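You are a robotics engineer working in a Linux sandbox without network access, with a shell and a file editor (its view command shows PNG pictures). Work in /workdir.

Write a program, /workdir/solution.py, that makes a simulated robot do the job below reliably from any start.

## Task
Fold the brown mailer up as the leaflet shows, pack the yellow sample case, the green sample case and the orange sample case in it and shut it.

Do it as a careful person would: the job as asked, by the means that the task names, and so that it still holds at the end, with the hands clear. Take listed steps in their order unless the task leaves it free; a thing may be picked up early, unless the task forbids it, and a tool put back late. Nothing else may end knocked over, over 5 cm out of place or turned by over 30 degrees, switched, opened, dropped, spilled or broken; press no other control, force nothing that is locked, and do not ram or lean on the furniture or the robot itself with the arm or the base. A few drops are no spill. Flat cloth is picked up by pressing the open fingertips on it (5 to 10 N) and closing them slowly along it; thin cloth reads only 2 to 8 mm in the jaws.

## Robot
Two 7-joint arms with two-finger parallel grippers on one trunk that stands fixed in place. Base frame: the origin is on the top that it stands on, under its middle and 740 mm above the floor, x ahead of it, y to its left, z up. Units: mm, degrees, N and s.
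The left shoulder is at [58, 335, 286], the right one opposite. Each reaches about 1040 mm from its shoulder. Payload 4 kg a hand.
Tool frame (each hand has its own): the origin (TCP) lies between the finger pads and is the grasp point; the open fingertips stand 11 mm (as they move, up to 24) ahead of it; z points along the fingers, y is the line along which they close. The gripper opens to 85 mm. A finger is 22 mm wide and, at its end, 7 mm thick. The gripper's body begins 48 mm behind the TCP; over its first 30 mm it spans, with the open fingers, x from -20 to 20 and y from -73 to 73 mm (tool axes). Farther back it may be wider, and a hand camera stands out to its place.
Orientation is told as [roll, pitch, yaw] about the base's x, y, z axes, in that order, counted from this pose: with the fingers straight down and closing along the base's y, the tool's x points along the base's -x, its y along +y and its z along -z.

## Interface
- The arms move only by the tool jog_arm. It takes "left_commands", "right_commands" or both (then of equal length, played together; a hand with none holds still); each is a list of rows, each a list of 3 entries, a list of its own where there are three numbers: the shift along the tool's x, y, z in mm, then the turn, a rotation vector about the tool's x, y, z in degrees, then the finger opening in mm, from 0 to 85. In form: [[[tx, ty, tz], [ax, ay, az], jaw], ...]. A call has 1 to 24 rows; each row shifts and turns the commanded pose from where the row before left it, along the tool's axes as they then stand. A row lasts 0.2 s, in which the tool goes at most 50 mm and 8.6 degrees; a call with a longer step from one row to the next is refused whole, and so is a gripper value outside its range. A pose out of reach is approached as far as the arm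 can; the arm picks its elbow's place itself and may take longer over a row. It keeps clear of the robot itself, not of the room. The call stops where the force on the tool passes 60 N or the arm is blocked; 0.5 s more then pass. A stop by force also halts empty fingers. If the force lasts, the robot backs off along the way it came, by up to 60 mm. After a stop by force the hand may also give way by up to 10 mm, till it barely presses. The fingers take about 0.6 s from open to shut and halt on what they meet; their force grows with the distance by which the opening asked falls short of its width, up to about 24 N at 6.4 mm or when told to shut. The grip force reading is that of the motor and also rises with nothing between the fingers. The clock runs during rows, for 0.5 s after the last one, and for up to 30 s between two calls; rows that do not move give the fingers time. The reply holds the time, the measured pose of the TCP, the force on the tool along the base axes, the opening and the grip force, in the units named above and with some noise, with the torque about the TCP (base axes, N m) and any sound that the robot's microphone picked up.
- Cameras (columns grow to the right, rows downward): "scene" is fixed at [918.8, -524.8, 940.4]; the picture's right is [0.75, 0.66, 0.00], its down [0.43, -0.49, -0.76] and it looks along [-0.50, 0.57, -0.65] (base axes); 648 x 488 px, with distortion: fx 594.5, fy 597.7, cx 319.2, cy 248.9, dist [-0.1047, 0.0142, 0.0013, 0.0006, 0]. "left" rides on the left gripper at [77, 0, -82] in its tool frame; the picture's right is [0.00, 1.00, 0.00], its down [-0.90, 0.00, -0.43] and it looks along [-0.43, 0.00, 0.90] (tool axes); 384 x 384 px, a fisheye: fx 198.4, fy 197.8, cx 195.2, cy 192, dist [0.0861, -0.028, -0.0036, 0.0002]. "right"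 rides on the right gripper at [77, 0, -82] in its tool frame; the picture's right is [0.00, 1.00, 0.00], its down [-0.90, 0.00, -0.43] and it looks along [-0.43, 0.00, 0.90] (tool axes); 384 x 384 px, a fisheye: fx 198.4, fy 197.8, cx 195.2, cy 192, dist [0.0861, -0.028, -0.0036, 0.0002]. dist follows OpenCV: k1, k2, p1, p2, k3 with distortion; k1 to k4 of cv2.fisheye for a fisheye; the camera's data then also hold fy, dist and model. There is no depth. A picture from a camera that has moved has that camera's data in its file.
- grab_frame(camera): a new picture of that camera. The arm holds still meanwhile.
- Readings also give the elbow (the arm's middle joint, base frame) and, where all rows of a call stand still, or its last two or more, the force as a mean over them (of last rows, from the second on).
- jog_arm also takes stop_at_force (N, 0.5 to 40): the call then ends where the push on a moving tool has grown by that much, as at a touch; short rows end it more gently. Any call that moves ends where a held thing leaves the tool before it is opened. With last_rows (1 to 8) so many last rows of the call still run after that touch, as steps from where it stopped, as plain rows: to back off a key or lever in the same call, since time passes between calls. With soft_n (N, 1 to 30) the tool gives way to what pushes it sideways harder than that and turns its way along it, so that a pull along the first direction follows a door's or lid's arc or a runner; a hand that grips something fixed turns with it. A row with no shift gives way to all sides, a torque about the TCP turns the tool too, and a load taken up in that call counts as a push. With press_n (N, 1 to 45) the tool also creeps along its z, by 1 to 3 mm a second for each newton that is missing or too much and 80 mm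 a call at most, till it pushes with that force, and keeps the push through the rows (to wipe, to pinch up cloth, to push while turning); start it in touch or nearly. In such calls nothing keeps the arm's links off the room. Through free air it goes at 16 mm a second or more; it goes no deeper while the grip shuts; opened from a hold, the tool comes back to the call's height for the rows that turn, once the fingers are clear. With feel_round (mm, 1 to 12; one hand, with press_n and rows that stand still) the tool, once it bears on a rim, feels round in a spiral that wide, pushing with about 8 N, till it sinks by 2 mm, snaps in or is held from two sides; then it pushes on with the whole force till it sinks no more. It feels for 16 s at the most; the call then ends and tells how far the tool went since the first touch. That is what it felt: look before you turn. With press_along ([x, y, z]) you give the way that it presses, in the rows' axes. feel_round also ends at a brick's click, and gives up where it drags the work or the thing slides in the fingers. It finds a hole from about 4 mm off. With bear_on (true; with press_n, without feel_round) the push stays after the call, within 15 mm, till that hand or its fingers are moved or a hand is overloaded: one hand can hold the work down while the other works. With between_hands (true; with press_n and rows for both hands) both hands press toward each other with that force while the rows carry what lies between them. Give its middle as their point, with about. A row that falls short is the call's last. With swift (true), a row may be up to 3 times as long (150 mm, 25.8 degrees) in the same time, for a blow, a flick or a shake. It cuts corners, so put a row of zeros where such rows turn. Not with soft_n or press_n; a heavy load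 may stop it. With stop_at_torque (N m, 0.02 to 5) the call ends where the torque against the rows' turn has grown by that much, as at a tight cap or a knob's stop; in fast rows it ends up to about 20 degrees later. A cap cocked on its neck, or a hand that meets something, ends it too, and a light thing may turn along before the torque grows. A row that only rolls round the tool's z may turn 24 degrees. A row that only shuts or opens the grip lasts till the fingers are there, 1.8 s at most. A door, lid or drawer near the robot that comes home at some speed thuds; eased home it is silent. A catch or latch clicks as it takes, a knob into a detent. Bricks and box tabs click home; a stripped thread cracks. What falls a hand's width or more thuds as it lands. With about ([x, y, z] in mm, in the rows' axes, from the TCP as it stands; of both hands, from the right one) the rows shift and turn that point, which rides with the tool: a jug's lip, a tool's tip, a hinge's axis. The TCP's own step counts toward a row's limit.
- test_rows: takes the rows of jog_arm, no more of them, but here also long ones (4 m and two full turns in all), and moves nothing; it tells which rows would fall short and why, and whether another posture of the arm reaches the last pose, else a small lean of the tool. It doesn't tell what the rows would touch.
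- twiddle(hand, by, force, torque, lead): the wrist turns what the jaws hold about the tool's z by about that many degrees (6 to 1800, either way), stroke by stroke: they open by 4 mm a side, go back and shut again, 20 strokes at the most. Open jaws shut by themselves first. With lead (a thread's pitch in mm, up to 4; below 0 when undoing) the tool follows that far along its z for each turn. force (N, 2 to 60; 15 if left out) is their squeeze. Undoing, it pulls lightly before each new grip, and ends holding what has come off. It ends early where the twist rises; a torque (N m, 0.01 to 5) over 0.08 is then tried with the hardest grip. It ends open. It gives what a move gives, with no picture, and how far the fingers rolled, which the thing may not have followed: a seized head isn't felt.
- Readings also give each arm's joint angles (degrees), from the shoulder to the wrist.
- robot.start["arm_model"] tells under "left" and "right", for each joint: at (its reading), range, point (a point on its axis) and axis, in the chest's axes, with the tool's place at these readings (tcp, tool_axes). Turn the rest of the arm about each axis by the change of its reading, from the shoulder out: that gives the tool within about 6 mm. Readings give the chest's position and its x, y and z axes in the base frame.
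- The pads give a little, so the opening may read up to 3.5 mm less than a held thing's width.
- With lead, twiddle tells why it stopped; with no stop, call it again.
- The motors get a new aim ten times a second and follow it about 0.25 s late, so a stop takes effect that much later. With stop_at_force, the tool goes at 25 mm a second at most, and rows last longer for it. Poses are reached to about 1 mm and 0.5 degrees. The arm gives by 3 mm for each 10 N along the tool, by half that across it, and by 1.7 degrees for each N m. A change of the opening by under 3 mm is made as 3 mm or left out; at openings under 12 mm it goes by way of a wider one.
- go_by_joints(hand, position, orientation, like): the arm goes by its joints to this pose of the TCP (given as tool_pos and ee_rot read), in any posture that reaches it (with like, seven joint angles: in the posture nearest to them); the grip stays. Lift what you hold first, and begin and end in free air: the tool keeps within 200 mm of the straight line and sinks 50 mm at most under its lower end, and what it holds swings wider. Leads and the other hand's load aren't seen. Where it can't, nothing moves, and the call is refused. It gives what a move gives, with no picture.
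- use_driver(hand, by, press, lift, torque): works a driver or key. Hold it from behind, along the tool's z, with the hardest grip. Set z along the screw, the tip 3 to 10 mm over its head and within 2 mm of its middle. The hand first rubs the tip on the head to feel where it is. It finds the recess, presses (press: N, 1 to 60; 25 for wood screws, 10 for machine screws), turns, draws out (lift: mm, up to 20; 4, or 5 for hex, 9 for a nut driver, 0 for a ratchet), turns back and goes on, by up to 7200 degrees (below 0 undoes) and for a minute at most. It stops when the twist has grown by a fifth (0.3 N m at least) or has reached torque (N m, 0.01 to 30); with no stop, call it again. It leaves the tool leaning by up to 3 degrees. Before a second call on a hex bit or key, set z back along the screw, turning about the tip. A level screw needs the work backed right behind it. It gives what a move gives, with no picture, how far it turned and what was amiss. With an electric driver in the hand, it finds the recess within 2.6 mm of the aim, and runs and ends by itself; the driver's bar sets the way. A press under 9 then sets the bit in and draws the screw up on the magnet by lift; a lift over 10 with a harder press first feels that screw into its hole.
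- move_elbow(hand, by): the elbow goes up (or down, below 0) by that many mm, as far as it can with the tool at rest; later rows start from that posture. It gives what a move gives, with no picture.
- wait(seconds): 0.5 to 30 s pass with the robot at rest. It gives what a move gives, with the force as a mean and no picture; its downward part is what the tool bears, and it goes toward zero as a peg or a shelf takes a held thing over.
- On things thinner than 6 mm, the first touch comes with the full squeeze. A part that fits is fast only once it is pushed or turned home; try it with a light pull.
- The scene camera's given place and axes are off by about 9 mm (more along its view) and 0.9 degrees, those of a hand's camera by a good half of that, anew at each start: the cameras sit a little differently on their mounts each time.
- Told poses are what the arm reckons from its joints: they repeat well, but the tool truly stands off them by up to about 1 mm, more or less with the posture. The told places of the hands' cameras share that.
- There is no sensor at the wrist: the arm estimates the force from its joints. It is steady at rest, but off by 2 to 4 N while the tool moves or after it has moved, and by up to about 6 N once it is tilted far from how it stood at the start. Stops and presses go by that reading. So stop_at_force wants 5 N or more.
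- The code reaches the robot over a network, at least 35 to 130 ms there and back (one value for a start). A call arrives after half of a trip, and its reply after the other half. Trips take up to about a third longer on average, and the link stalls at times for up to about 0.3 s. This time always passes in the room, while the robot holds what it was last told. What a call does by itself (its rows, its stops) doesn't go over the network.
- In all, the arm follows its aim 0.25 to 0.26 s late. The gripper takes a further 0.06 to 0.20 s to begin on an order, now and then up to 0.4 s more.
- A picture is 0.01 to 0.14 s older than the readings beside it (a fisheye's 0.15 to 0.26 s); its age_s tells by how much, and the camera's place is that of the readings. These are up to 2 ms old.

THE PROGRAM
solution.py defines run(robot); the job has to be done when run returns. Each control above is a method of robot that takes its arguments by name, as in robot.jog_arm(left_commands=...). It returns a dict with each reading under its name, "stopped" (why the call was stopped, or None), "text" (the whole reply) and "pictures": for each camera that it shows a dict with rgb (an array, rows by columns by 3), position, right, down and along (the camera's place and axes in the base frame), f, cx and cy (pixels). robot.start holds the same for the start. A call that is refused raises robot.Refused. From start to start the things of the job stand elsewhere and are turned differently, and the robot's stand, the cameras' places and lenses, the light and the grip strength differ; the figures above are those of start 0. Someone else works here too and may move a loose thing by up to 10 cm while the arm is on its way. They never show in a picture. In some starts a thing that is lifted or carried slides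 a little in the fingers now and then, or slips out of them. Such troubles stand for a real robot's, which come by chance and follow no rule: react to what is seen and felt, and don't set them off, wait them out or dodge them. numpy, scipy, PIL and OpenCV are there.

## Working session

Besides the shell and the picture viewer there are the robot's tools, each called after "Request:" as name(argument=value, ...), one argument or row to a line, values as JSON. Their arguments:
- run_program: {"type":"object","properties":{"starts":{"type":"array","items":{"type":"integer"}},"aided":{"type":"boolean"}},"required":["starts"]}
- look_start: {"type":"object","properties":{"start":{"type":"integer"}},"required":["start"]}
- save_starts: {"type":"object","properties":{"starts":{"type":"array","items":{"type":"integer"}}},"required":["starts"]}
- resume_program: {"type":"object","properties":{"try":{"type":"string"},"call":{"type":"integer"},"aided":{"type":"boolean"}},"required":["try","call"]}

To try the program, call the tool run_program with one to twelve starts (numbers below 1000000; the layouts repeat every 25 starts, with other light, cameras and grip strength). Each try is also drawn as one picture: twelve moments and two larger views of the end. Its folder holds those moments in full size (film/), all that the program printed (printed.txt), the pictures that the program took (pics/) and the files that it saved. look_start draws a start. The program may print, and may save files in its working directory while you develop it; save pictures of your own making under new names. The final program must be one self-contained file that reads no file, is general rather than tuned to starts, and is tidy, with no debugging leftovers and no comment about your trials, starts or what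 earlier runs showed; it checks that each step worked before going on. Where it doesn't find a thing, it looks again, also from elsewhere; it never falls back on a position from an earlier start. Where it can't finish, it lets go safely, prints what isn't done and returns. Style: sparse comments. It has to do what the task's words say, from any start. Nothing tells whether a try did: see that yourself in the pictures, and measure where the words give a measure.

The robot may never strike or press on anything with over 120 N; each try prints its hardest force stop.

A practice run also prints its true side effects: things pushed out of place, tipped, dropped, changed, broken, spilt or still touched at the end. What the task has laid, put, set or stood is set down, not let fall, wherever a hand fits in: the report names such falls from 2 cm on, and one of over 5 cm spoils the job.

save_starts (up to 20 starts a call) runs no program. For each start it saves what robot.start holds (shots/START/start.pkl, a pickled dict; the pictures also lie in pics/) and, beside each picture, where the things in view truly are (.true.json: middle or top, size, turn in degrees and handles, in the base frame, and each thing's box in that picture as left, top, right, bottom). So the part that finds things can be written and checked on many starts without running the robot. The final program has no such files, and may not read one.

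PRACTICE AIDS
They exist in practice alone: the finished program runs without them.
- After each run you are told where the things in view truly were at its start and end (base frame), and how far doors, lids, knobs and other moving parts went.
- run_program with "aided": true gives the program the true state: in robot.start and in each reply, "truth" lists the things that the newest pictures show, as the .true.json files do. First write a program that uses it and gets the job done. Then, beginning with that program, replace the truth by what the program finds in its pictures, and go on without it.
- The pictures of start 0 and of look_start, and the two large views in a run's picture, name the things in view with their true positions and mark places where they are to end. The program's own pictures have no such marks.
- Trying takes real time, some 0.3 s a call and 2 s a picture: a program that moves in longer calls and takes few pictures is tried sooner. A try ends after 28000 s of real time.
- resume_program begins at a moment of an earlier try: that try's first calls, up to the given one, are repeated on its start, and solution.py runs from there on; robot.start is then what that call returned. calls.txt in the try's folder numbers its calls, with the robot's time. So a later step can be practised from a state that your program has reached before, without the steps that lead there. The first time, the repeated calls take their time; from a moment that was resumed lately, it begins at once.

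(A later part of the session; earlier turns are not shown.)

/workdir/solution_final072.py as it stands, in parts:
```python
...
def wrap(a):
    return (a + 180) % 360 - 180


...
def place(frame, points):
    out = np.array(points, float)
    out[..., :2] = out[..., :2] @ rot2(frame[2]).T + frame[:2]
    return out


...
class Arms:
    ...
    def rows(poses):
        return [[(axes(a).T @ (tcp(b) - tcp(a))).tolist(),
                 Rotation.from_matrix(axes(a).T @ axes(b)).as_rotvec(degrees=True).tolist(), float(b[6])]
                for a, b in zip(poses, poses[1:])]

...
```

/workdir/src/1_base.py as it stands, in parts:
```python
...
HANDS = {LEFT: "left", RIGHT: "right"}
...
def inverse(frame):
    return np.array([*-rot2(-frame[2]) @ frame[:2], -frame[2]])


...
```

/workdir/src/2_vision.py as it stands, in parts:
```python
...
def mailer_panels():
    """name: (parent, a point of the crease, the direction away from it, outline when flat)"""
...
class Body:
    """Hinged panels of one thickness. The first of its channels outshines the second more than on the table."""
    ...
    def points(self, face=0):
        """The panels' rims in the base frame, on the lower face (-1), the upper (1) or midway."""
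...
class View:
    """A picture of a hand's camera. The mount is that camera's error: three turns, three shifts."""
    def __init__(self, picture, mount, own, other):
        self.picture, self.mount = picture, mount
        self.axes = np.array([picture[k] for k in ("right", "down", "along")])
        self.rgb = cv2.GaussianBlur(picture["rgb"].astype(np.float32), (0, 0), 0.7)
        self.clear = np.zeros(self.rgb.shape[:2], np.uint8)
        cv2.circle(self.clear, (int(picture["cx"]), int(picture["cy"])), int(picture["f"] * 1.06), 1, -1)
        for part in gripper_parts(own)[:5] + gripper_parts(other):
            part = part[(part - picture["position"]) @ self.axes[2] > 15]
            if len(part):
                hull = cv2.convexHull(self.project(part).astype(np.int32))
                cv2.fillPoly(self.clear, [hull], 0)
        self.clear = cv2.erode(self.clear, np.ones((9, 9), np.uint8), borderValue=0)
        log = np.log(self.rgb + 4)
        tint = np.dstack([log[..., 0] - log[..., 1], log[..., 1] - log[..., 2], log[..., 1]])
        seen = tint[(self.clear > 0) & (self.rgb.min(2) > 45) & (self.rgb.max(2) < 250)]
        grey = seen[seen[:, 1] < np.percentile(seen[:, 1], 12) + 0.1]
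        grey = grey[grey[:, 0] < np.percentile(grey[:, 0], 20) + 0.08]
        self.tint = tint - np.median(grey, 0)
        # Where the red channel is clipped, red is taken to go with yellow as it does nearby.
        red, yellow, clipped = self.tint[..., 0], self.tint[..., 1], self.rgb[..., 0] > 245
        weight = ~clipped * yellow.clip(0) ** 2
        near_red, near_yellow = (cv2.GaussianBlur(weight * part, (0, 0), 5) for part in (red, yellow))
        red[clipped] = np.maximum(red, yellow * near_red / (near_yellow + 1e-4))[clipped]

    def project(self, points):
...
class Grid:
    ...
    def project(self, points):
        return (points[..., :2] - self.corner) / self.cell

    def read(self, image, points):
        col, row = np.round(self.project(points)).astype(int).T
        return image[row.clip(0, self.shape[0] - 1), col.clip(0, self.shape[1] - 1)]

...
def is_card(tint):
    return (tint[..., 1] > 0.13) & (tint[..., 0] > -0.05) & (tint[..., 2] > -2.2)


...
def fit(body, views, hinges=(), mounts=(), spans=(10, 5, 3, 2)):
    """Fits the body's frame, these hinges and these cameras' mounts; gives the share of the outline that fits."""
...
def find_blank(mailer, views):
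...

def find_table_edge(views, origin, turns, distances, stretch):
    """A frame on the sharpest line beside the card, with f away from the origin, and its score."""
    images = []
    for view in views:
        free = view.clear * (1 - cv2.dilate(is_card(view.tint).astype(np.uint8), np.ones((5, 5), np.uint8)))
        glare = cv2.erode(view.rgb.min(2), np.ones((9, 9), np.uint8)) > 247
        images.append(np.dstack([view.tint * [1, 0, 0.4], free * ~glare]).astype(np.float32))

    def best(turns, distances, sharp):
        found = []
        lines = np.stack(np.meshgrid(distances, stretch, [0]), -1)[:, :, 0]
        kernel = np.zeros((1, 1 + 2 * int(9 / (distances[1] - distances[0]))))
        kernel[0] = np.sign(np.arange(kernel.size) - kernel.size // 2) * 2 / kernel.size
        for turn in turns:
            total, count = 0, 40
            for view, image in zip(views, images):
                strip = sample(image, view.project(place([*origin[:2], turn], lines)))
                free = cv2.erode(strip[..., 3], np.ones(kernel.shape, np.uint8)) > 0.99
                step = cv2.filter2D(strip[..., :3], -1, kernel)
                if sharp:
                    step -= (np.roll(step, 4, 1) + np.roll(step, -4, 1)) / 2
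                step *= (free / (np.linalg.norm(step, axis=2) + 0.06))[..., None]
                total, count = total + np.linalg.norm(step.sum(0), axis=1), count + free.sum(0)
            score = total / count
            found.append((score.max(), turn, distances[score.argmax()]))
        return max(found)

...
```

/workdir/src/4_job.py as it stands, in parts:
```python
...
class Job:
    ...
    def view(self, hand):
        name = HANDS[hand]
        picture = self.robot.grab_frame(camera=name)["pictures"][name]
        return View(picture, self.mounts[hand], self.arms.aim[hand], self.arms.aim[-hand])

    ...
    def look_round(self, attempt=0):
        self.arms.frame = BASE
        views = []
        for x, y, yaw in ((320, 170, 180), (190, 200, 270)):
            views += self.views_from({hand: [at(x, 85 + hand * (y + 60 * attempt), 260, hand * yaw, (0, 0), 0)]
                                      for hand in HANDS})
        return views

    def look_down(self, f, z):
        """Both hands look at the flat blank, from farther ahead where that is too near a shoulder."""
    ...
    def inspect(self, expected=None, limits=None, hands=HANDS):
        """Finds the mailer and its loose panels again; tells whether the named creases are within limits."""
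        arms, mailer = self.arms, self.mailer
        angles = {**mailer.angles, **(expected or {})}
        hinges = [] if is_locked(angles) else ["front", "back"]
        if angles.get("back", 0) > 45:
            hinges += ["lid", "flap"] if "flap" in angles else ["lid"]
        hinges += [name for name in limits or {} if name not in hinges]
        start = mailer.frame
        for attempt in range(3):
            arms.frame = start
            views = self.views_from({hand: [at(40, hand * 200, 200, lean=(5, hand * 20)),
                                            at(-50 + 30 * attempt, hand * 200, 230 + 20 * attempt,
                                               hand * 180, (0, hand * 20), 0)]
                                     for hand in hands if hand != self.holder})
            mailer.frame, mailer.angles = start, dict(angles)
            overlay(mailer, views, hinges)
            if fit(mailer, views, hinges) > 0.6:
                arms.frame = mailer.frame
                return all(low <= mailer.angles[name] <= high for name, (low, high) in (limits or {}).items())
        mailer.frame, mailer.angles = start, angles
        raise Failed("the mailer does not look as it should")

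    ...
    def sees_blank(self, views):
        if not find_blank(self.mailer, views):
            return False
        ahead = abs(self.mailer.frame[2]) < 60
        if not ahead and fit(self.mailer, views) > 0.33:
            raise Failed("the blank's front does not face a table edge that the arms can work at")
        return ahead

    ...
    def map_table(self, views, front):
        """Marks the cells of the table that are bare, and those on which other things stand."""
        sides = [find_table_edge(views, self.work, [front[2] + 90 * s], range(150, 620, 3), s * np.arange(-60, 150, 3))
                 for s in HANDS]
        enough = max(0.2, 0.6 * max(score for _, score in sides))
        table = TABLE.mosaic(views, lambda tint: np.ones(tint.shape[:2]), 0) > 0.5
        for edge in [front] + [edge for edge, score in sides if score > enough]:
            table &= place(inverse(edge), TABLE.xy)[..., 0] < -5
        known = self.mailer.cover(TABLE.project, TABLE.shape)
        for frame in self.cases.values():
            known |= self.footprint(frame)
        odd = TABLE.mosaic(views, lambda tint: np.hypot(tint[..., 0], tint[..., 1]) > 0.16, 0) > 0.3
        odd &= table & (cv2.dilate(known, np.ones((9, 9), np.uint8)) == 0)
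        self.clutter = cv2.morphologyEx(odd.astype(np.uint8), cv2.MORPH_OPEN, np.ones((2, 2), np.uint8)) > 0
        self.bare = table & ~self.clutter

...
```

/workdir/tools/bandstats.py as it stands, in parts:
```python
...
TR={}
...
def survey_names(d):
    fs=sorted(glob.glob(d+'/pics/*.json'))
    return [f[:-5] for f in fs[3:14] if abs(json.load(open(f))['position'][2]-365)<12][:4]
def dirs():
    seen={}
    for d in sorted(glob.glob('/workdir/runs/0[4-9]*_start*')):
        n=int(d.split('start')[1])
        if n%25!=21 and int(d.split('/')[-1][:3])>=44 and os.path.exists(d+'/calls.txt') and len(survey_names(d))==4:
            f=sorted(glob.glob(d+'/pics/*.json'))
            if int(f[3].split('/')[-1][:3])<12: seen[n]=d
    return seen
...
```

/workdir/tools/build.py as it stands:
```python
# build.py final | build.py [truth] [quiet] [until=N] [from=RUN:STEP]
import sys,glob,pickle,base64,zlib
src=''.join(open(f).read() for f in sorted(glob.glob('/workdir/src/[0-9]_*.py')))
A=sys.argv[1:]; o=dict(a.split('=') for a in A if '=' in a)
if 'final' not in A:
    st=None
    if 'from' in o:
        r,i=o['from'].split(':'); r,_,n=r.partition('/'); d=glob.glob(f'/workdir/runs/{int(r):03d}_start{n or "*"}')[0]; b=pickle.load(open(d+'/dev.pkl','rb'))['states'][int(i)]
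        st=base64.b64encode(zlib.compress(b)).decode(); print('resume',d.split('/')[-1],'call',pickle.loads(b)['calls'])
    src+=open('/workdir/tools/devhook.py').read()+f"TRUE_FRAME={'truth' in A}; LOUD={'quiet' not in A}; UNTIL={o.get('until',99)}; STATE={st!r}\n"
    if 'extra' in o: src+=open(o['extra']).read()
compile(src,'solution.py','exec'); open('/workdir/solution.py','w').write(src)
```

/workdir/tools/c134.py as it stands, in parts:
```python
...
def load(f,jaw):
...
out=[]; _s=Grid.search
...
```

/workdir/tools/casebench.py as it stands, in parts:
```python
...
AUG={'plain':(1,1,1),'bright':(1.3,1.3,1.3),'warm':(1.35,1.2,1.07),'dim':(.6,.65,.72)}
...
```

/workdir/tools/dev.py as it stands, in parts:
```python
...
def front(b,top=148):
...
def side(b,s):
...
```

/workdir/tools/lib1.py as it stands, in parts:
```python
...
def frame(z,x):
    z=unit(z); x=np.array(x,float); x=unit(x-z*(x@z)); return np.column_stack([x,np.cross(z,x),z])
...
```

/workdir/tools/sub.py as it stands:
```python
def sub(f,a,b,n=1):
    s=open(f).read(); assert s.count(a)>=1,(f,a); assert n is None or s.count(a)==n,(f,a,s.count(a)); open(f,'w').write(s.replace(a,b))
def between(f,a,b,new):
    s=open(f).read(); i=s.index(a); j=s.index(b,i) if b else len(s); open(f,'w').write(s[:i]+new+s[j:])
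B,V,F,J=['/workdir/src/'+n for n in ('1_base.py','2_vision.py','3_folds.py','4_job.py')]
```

View /tmp/a.png

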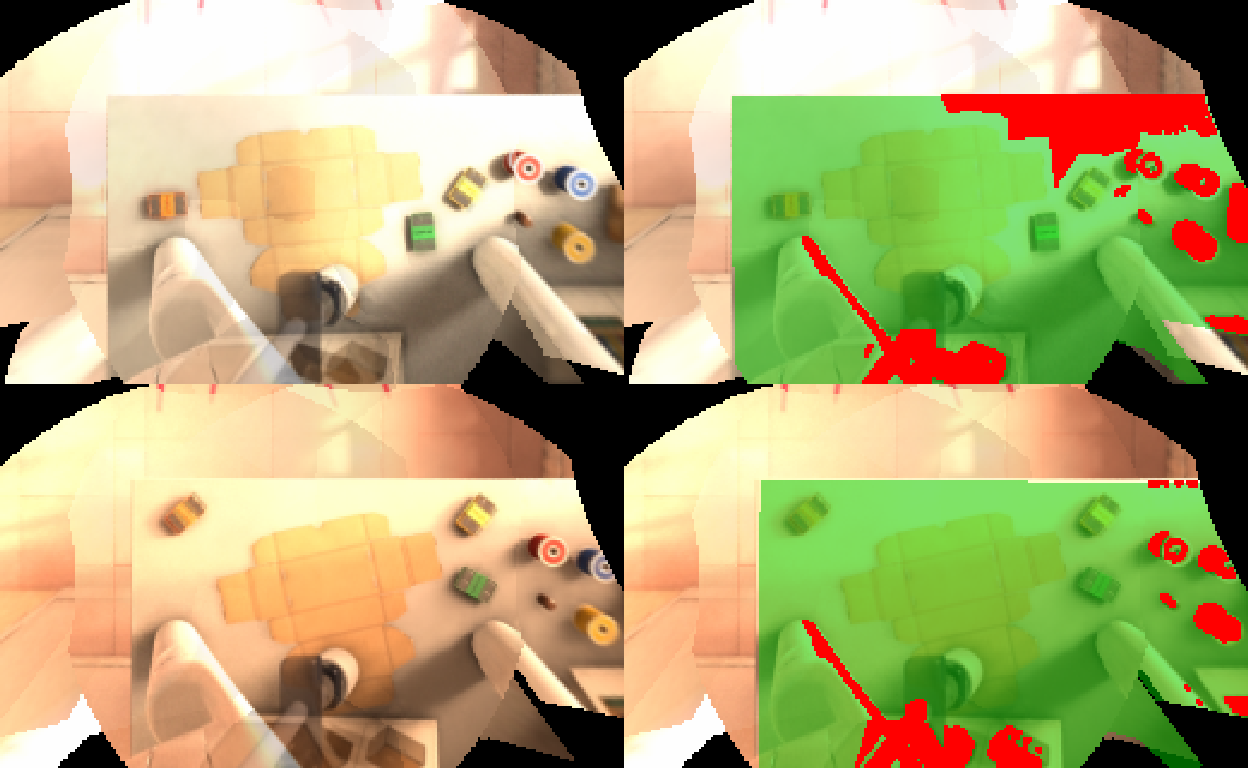

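```bash
cd /workdir; cat > /tmp/e.py <<'E'
exec(open('/workdir/tools/sub.py').read())
sub(V,'''        # Where the red channel is clipped, red is taken to go with yellow as it does nearby.
''','''        # Burnt-out white has no tint; where red is clipped, it is taken to go with yellow as it does nearby.
        self.tint[self.rgb.min(2) > 240, :2] = 0
''')
E
python3 /tmp/e.py; cat > tools/edgebench.py <<'E'
exec(open('/workdir/tools/casebench.py').read().split("rec=[]")[0])
def one(nd):
    global GAIN
    n,d=nd; out=[]
    for a,GAIN in AUG.items():
        if a=='bright': continue
        vs=[load(x,0) for x in survey_names(d)]
        m=Body(mailer_panels(),3,[1,2]); ok=find_blank(m,vs); q=fit(m,vs); t=TR[n%25]['box']
        e,s=find_table_edge(vs,m.frame,range(-30,31),range(40,330,3),range(-400,400,8))
        out.append((n,a,ok,q,np.abs(wrap(m.frame-t)).max(),e[0]-(90-e[1])*math.tan(math.radians(e[2])),e[2],s))
    return out
if __name__=='__main__':
    cv2.setNumThreads(1)
    with Pool(2) as P: R=sum(P.map(one,sorted(dirs().items())),[])
    for a in ('plain','warm','dim'):
        r=np.array([(x[0],*x[2:]) for x in R if x[1]==a],float)
        f=lambda c,rev=1:' '.join('%d:%.2f'%(x[0],x[c]) for x in r[np.argsort(rev*r[:,c])[:3]])
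        print(a,'notfound',r[r[:,1]==0][:,0],'| q',f(2),'| err',f(3,-1),'\n   x lo',f(4),'hi',f(4,-1),'| turn',f(5),f(5,-1),'| score',f(6))
E
time python3 tools/edgebench.py src
```

```text
plain notfound [] | q 66:0.30 26:0.36 110:0.40 | err 132:9.17 142:8.36 7:7.41 
   x lo 132:391.85 122:392.61 7:393.59 hi 112:405.75 56:405.12 80:404.84 | turn 56:-1.80 138:-1.40 100:-1.00 122:1.60 112:1.40 147:1.20 | score 139:0.22 142:0.23 112:0.25
warm notfound [] | q 66:0.32 26:0.37 110:0.41 | err 132:9.11 142:8.35 7:7.40 
   x lo 15:262.70 132:389.99 113:390.71 hi 112:416.39 56:414.86 119:409.64 | turn 15:-7.00 112:-2.40 127:-1.80 109:2.20 119:2.20 87:2.20 | score 15:0.12 127:0.13 26:0.13
dim notfound [] | q 66:0.30 26:0.36 110:0.40 | err 132:9.18 142:8.35 7:7.40 
   x lo 132:391.84 122:392.61 7:393.60 hi 139:405.54 112:405.26 80:404.64 | turn 56:-1.80 57:-1.40 138:-1.40 112:1.80 122:1.60 147:1.20 | score 112:0.20 72:0.21 139:0.22
real	6m42.609s
user	12m59.877s
sys	0m3.743s
```

```bash
cd /workdir; sed -i "s/        if a=='bright': continue/        if a in('bright','dim'): continue/; s/for a in ('plain','warm','dim')/for a in ('plain','warm')/; s/'| score',f(6))/'| score',f(6),np.round(np.percentile(r[:,6],[5,10,25,50]),2))/" tools/edgebench.py; time python3 tools/edgebench.py src_bak072; time python3 tools/edgebench.py src
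```

```text
plain notfound [] | q 66:0.30 26:0.36 110:0.40 | err 132:9.17 142:8.36 7:7.41 
   x lo 132:391.85 122:392.61 7:393.59 hi 112:405.25 56:405.12 139:404.88 | turn 56:-1.80 57:-1.60 138:-1.40 112:1.80 122:1.60 142:1.20 | score 139:0.23 142:0.24 112:0.26 [0.28 0.29 0.34 0.4 ]
warm notfound [ 52.  57.  72. 139.] | q 66:0.32 26:0.37 110:0.41 | err 132:9.11 142:8.35 7:7.40 
   x lo 132:389.05 113:389.71 108:389.81 hi 112:414.39 119:410.64 66:409.89 | turn 56:-2.40 112:-2.40 80:-2.20 72:2.40 119:2.20 109:2.20 | score 15:0.16 39:0.21 70:0.22 [0.22 0.24 0.27 0.3 ]
plain notfound [] | q 66:0.30 26:0.36 110:0.40 | err 132:9.17 142:8.36 7:7.41 
   x lo 132:391.85 122:392.61 7:393.59 hi 112:405.75 56:405.12 80:404.84 | turn 56:-1.80 138:-1.40 100:-1.00 122:1.60 112:1.40 147:1.20 | score 139:0.22 142:0.23 112:0.25 [0.27 0.29 0.34 0.4 ]
warm notfound [] | q 66:0.32 26:0.37 110:0.41 | err 132:9.11 142:8.35 7:7.40 
   x lo 15:262.70 132:389.99 113:390.71 hi 112:416.39 56:414.86 119:409.64 | turn 15:-7.00 112:-2.40 127:-1.80 109:2.20 119:2.20 87:2.20 | score 15:0.12 127:0.13 26:0.13 [0.14 0.16 0.21 0.23]
real	4m5.825s
user	7m55.581s
sys	0m2.737s

real	5m7.140s
user	9m45.357s
sys	0m4.084s
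```

```bash
cd /workdir; cat > /tmp/e.py <<'E'
exec(open('/workdir/tools/sub.py').read())
sub(V,'''        images.append(np.dstack([view.tint * [1, 0, 0.4], free * ~glare]).astype(np.float32))
''','''        red, green, _ = np.moveaxis(np.log(view.rgb + 4), -1, 0)
        images.append(np.dstack([red - green, 0.4 * green, free * ~glare]).astype(np.float32))
''')
sub(V,'cv2.erode(strip[..., 3],','cv2.erode(strip[..., 2],')
sub(V,'cv2.filter2D(strip[..., :3],','cv2.filter2D(strip[..., :2],')
sub(J,'''        for attempt in range(3):
            views = self.look_round(attempt)
            if not self.sees_blank(views):
                continue
            if fit(mailer, views + self.look_down(40, 150), mounts=list(self.mounts.values())) < 0.65:
                continue
            edge, score = find_table_edge(views, mailer.frame, range(-30, 31), range(40, 330, 3), range(-400, 400, 8))
            if score > 0.2:
                break
''','''        every = []
        for attempt, enough in enumerate((0.2, 0.18, 0.15)):
            views = self.look_round(attempt)
            every += views
            if not self.sees_blank(views):
                continue
            if fit(mailer, views + self.look_down(40, 150), mounts=list(self.mounts.values())) < 0.65:
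                continue
            edge, score = find_table_edge(every, mailer.frame, range(-30, 31), range(40, 330, 3), range(-400, 400, 8))
            if score > enough:
                break
''')
E
python3 /tmp/e.py; time python3 tools/edgebench.py src; grep -h "fit v" runs/06[4-8]*/log.txt runs/073*/log.txt | sed -E 's/.*q=([0-9.]+).*/\1/' | sort -n | awk '{a[NR]=$1}END{print NR; for(i=1;i<=25;i++)printf "%s ",a[i]; print ""}'; for f in runs/073*/log.txt; do grep "fit v" $f | sed -E 's/.*q=([0-9.]+).*/\1/' | tr '\n' ' '; echo; done
```

```text
plain notfound [] | q 66:0.30 26:0.36 110:0.40 | err 132:9.17 142:8.36 7:7.41 
   x lo 132:391.85 122:392.61 7:393.59 hi 112:405.25 56:405.12 139:404.88 | turn 56:-1.80 57:-1.60 138:-1.40 112:1.80 122:1.60 142:1.20 | score 139:0.23 142:0.24 112:0.26 [0.28 0.29 0.34 0.4 ]
warm notfound [] | q 66:0.32 26:0.37 110:0.41 | err 132:9.11 142:8.35 7:7.40 
   x lo 73:246.61 123:255.72 39:286.89 hi 112:414.39 119:410.64 66:409.89 | turn 15:-21.20 123:-11.60 73:-10.40 39:18.60 72:2.40 109:2.20 | score 15:0.19 70:0.22 26:0.22 [0.23 0.24 0.27 0.31]
199
0.51 0.60 0.62 0.62 0.67 0.71 0.71 0.71 0.72 0.74 0.78 0.78 0.79 0.79 0.79 0.81 0.84 0.84 0.84 0.84 0.84 0.85 0.85 0.86 0.86 
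0.88 0.85 0.90 0.93 0.91 0.91 0.91 0.90 0.90 0.89 0.86 0.93 0.93 0.88 0.95 0.95 0.91 0.91 0.86 0.90 0.96 0.98 0.97 0.87 1.00 0.91 0.94 0.90 0.92 0.92 
0.96 0.87 0.91 0.89 0.91 0.93 0.96 0.94 0.92 0.89 0.91 0.60 0.74 0.91 0.78 0.92 0.95 0.62 0.71 0.62 0.72 0.96 0.71 0.79 0.81 
0.91 0.84 0.90 0.88 0.88 0.94 0.95 0.93 0.97 0.95 0.95 0.97 0.97 0.93 0.90 0.94 0.92 0.98 0.96 0.92 0.99 0.94 0.94 0.92 0.97 0.96 
0.95 0.88 0.92 0.90 0.91 0.95 0.96 0.95 0.90 0.92 0.84 0.90 0.92 0.79 0.89 0.95 0.92 0.86 0.84 0.78 0.93 0.90 0.85 0.79 
0.93 0.88 0.90 0.91 0.89 0.92 0.95 0.91 0.93 0.93 0.96 0.97 0.93 0.89 0.93 0.93 0.91 
0.96 0.90 0.94 0.93 0.91 0.90 0.95 0.91 0.90 0.93 0.97 0.99 0.89 0.91 0.88 0.91 0.91 0.99 0.88 1.00 0.91 0.92 0.98 0.98 0.99 
real	5m3.536s
user	9m44.641s
sys	0m4.026s
```

```bash
cd /workdir; cat > /tmp/ev.py <<'E'
import sys; sys.argv=['x','src']
exec(open('/workdir/tools/casebench.py').read().split("rec=[]")[0])
GAIN=AUG['warm']; D=dirs(); rows=[]
for n in (39,73,15):
    vs=[load(x,0) for x in survey_names(D[n])]
    m=Body(mailer_panels(),3,[1,2]); ok=find_blank(m,vs); q=fit(m,vs)
    e,s=find_table_edge(vs,m.frame,range(-30,31),range(40,330,3),range(-400,400,8)); print(n,e,s,m.frame)
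    print(find_table_edge(vs,m.frame,range(-2,3),range(int(385-m.frame[0]),330,3),range(-400,400,8)))
    row=[]
    for v in vs:
        im=v.rgb.astype(np.uint8).copy(); im[is_card(v.tint)&(v.clear>0)]//=np.array([2,1,1],np.uint8)
        for p in v.project(place(e,np.array([[0,r,0] for r in range(-400,400,10)],float))): cv2.circle(im,(int(p[0]),int(p[1])),1,(0,0,255),-1)
        row.append(im[:300])
    rows.append(np.hstack(row))
Image.fromarray(np.vstack(rows)).save('/tmp/a.png')
E
python3 /tmp/ev.py
```

```text
39 [268.28434625 145.2884935   18.6       ] 0.24158638805600266 [249.32897805 138.90930731 -28.36990966]
(array([394.24064797, 133.84888029,  -2.        ]), np.float64(0.25148497361403244))
73 [254.62183281 133.67907332 -10.4       ] 0.2439695754141178 [231.99968898 137.83101366 -13.03746539]
(array([398.97425407, 134.91646178,  -1.        ]), np.float64(0.23250400903558888))
15 [259.85570109  -5.15218902 -21.2       ] 0.18642724729051777 [222.56274905   9.31279378 -26.17525683]
(array([396.55320852,   7.49070335,  -0.6       ]), np.float64(0.15878761225733265))
```

View /tmp/a.png

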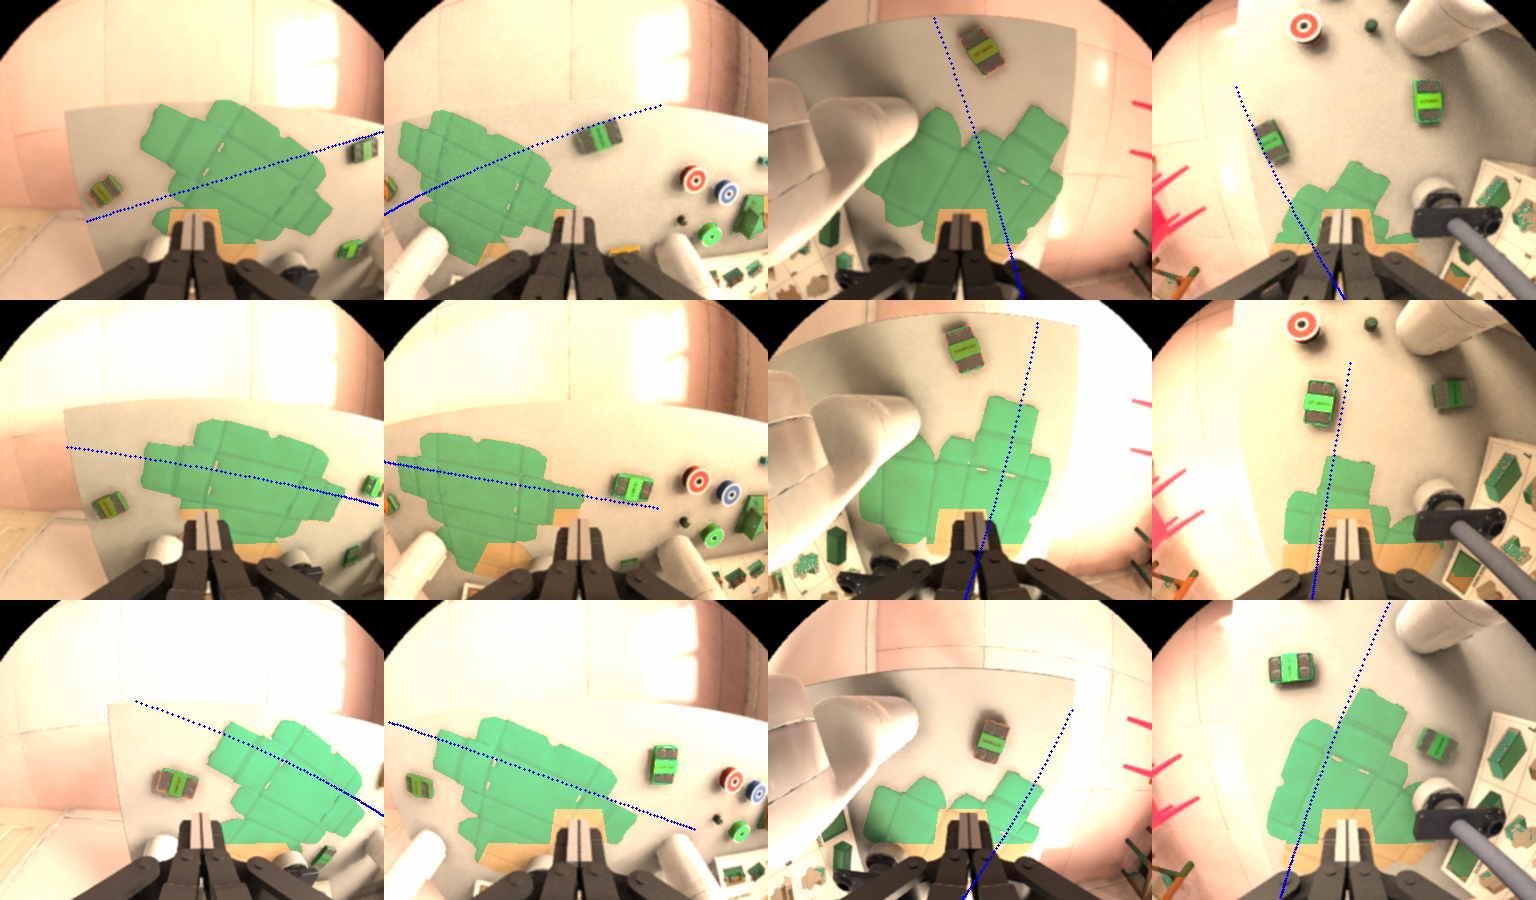

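```bash
cd /workdir; cat > /tmp/e.py <<'E'
exec(open('/workdir/tools/sub.py').read())
sub(V,'''def find_table_edge(views, origin, turns, distances, stretch):
    """A frame on the sharpest line beside the card, with f away from the origin, and its score."""''','''def find_table_edge(views, blank, origin, turns, distances, stretch):
    """A frame on the sharpest line beyond the blank, with f away from the origin, and its score."""''')
sub(V,'''            score = total / count
''','''            extent = place(inverse([*origin[:2], turn]), blank.points())[:, 0].max()
            score = total / count * (distances > extent - 25)
''')
sub(J,'''            edge, score = find_table_edge(every, mailer.frame, range(-30, 31), range(40, 330, 3), range(-400, 400, 8))
''','''            edge, score = find_table_edge(every, mailer, mailer.frame,
                                          range(-30, 31), range(40, 330, 3), range(-400, 400, 8))
''')
sub(J,'''        sides = [find_table_edge(views, self.work, [front[2] + 90 * s], range(150, 620, 3), s * np.arange(-60, 150, 3))
                 for s in HANDS]
''','''        sides = [find_table_edge(views, self.mailer, self.work,
                                 [front[2] + 90 * s], range(150, 620, 3), s * np.arange(-60, 150, 3)) for s in HANDS]
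''')
E
python3 /tmp/e.py; grep -n "def inverse" -A2 src/1_base.py; sed -i 's/find_table_edge(vs,m.frame/find_table_edge(vs,m,m.frame/' tools/edgebench.py; python3 - <<'E'
import re
s=open('/workdir/tools/edgebench.py').read()
s=s.replace("e[2],s))","e[2],s,*side(vs,m,e)))").replace("def one(","""def side(vs,m,e):
    w=np.array([*place(e,[-72,place(inverse(e),[330,90])[1]]),e[2]])
    S=[find_table_edge(vs,m,w,[e[2]+90*s],range(150,620,3),s*np.arange(-60,150,3)) for s in HANDS]
    en=max(.2,.6*max(q for _,q in S)); return [x[1] if q>en else 0 for x,q in S]
def one(""").replace("        f=lambda","        print(sorted(set((int(x[0]%25),int(round(x[7],-1)),int(round(x[8],-1))) for x in r)))\n        f=lambda")
open('/workdir/tools/edgebench.py','w').write(s)
E
time python3 tools/edgebench.py src
```

```text
59:def inverse(frame):
60-    return np.array([*-rot2(-frame[2]) @ frame[:2], -frame[2]])
61-
[(0, 510, 0), (0, 520, 0), (0, 530, 0), (1, 520, 0), (2, 520, 0), (2, 530, 0), (3, 420, 0), (4, 520, 0), (4, 530, 0), (5, 420, 0), (5, 430, 0), (6, 520, 0), (6, 530, 0), (7, 460, 0), (7, 470, 0), (7, 480, 0), (8, 520, 0), (9, 510, 0), (9, 520, 0), (9, 530, 0), (10, 520, 0), (11, 520, 0), (11, 550, 0), (12, 470, 0), (12, 480, 0), (13, 420, 0), (13, 430, 0), (14, 520, 0), (14, 530, 0), (15, 420, 0), (16, 420, 0), (17, 520, 0), (17, 530, 0), (18, 420, 0), (19, 420, 0), (19, 430, 0), (20, 520, 0), (22, 470, 0), (22, 480, 0), (23, 520, 0), (23, 530, 0), (24, 470, 0), (24, 480, 0)]
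plain notfound [] | q 66:0.30 26:0.36 110:0.40 | err 132:9.17 142:8.36 7:7.41 
   x lo 132:391.85 122:392.61 7:393.59 hi 112:405.25 56:405.12 139:404.88 | turn 56:-1.80 57:-1.60 138:-1.40 112:1.80 122:1.60 142:1.20 | score 139:0.23 142:0.24 112:0.26 [0.28 0.29 0.34 0.39]
[(0, 520, 0), (0, 530, 0), (1, 520, 0), (2, 520, 0), (2, 530, 0), (3, 420, 0), (4, 520, 0), (4, 530, 0), (5, 420, 0), (5, 430, 0), (6, 0, 0), (6, 520, 0), (6, 530, 0), (7, 460, 0), (7, 470, 0), (7, 480, 0), (8, 520, 0), (9, 520, 0), (9, 530, 0), (10, 520, 0), (11, 520, 0), (11, 540, 0), (12, 470, 0), (12, 480, 0), (13, 420, 0), (13, 430, 0), (14, 520, 0), (14, 530, 0), (15, 410, 0), (15, 420, 0), (16, 420, 0), (16, 430, 0), (17, 520, 0), (17, 530, 0), (18, 420, 0), (19, 420, 0), (20, 520, 0), (20, 530, 0), (22, 470, 0), (22, 480, 0), (23, 510, 0), (23, 520, 0), (23, 530, 0), (24, 470, 0), (24, 480, 0)]
warm notfound [] | q 66:0.32 26:0.37 110:0.41 | err 132:9.11 142:8.35 7:7.40 
   x lo 132:389.05 83:389.45 113:389.71 hi 112:414.39 119:410.64 66:409.89 | turn 56:-2.40 112:-2.40 80:-2.20 72:2.40 119:2.20 109:2.20 | score 15:0.16 39:0.21 70:0.21 [0.22 0.24 0.27 0.31]
real	5m8.122s
user	9m54.002s
sys	0m3.895s
```

```bash
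cd /workdir; cat > tools/x_dim.py <<'E'

_View=View.__init__
_rng=np.random.default_rng(1)
def _init(self,picture,*a):
    if 'gained' not in picture:
        im=cv2.GaussianBlur(picture['rgb'].astype(np.float32),(0,0),0.8)*np.array((.66,.72,.8))+_rng.normal(0,2.5,picture['rgb'].shape)
        picture=dict(picture,gained=1,rgb=np.clip(im,0,255).astype(np.uint8))
    _View(self,picture,*a)
View.__init__=_init
E
python3 tools/build.py quiet extra=tools/x_dim.py
```

```text
(no output)
```

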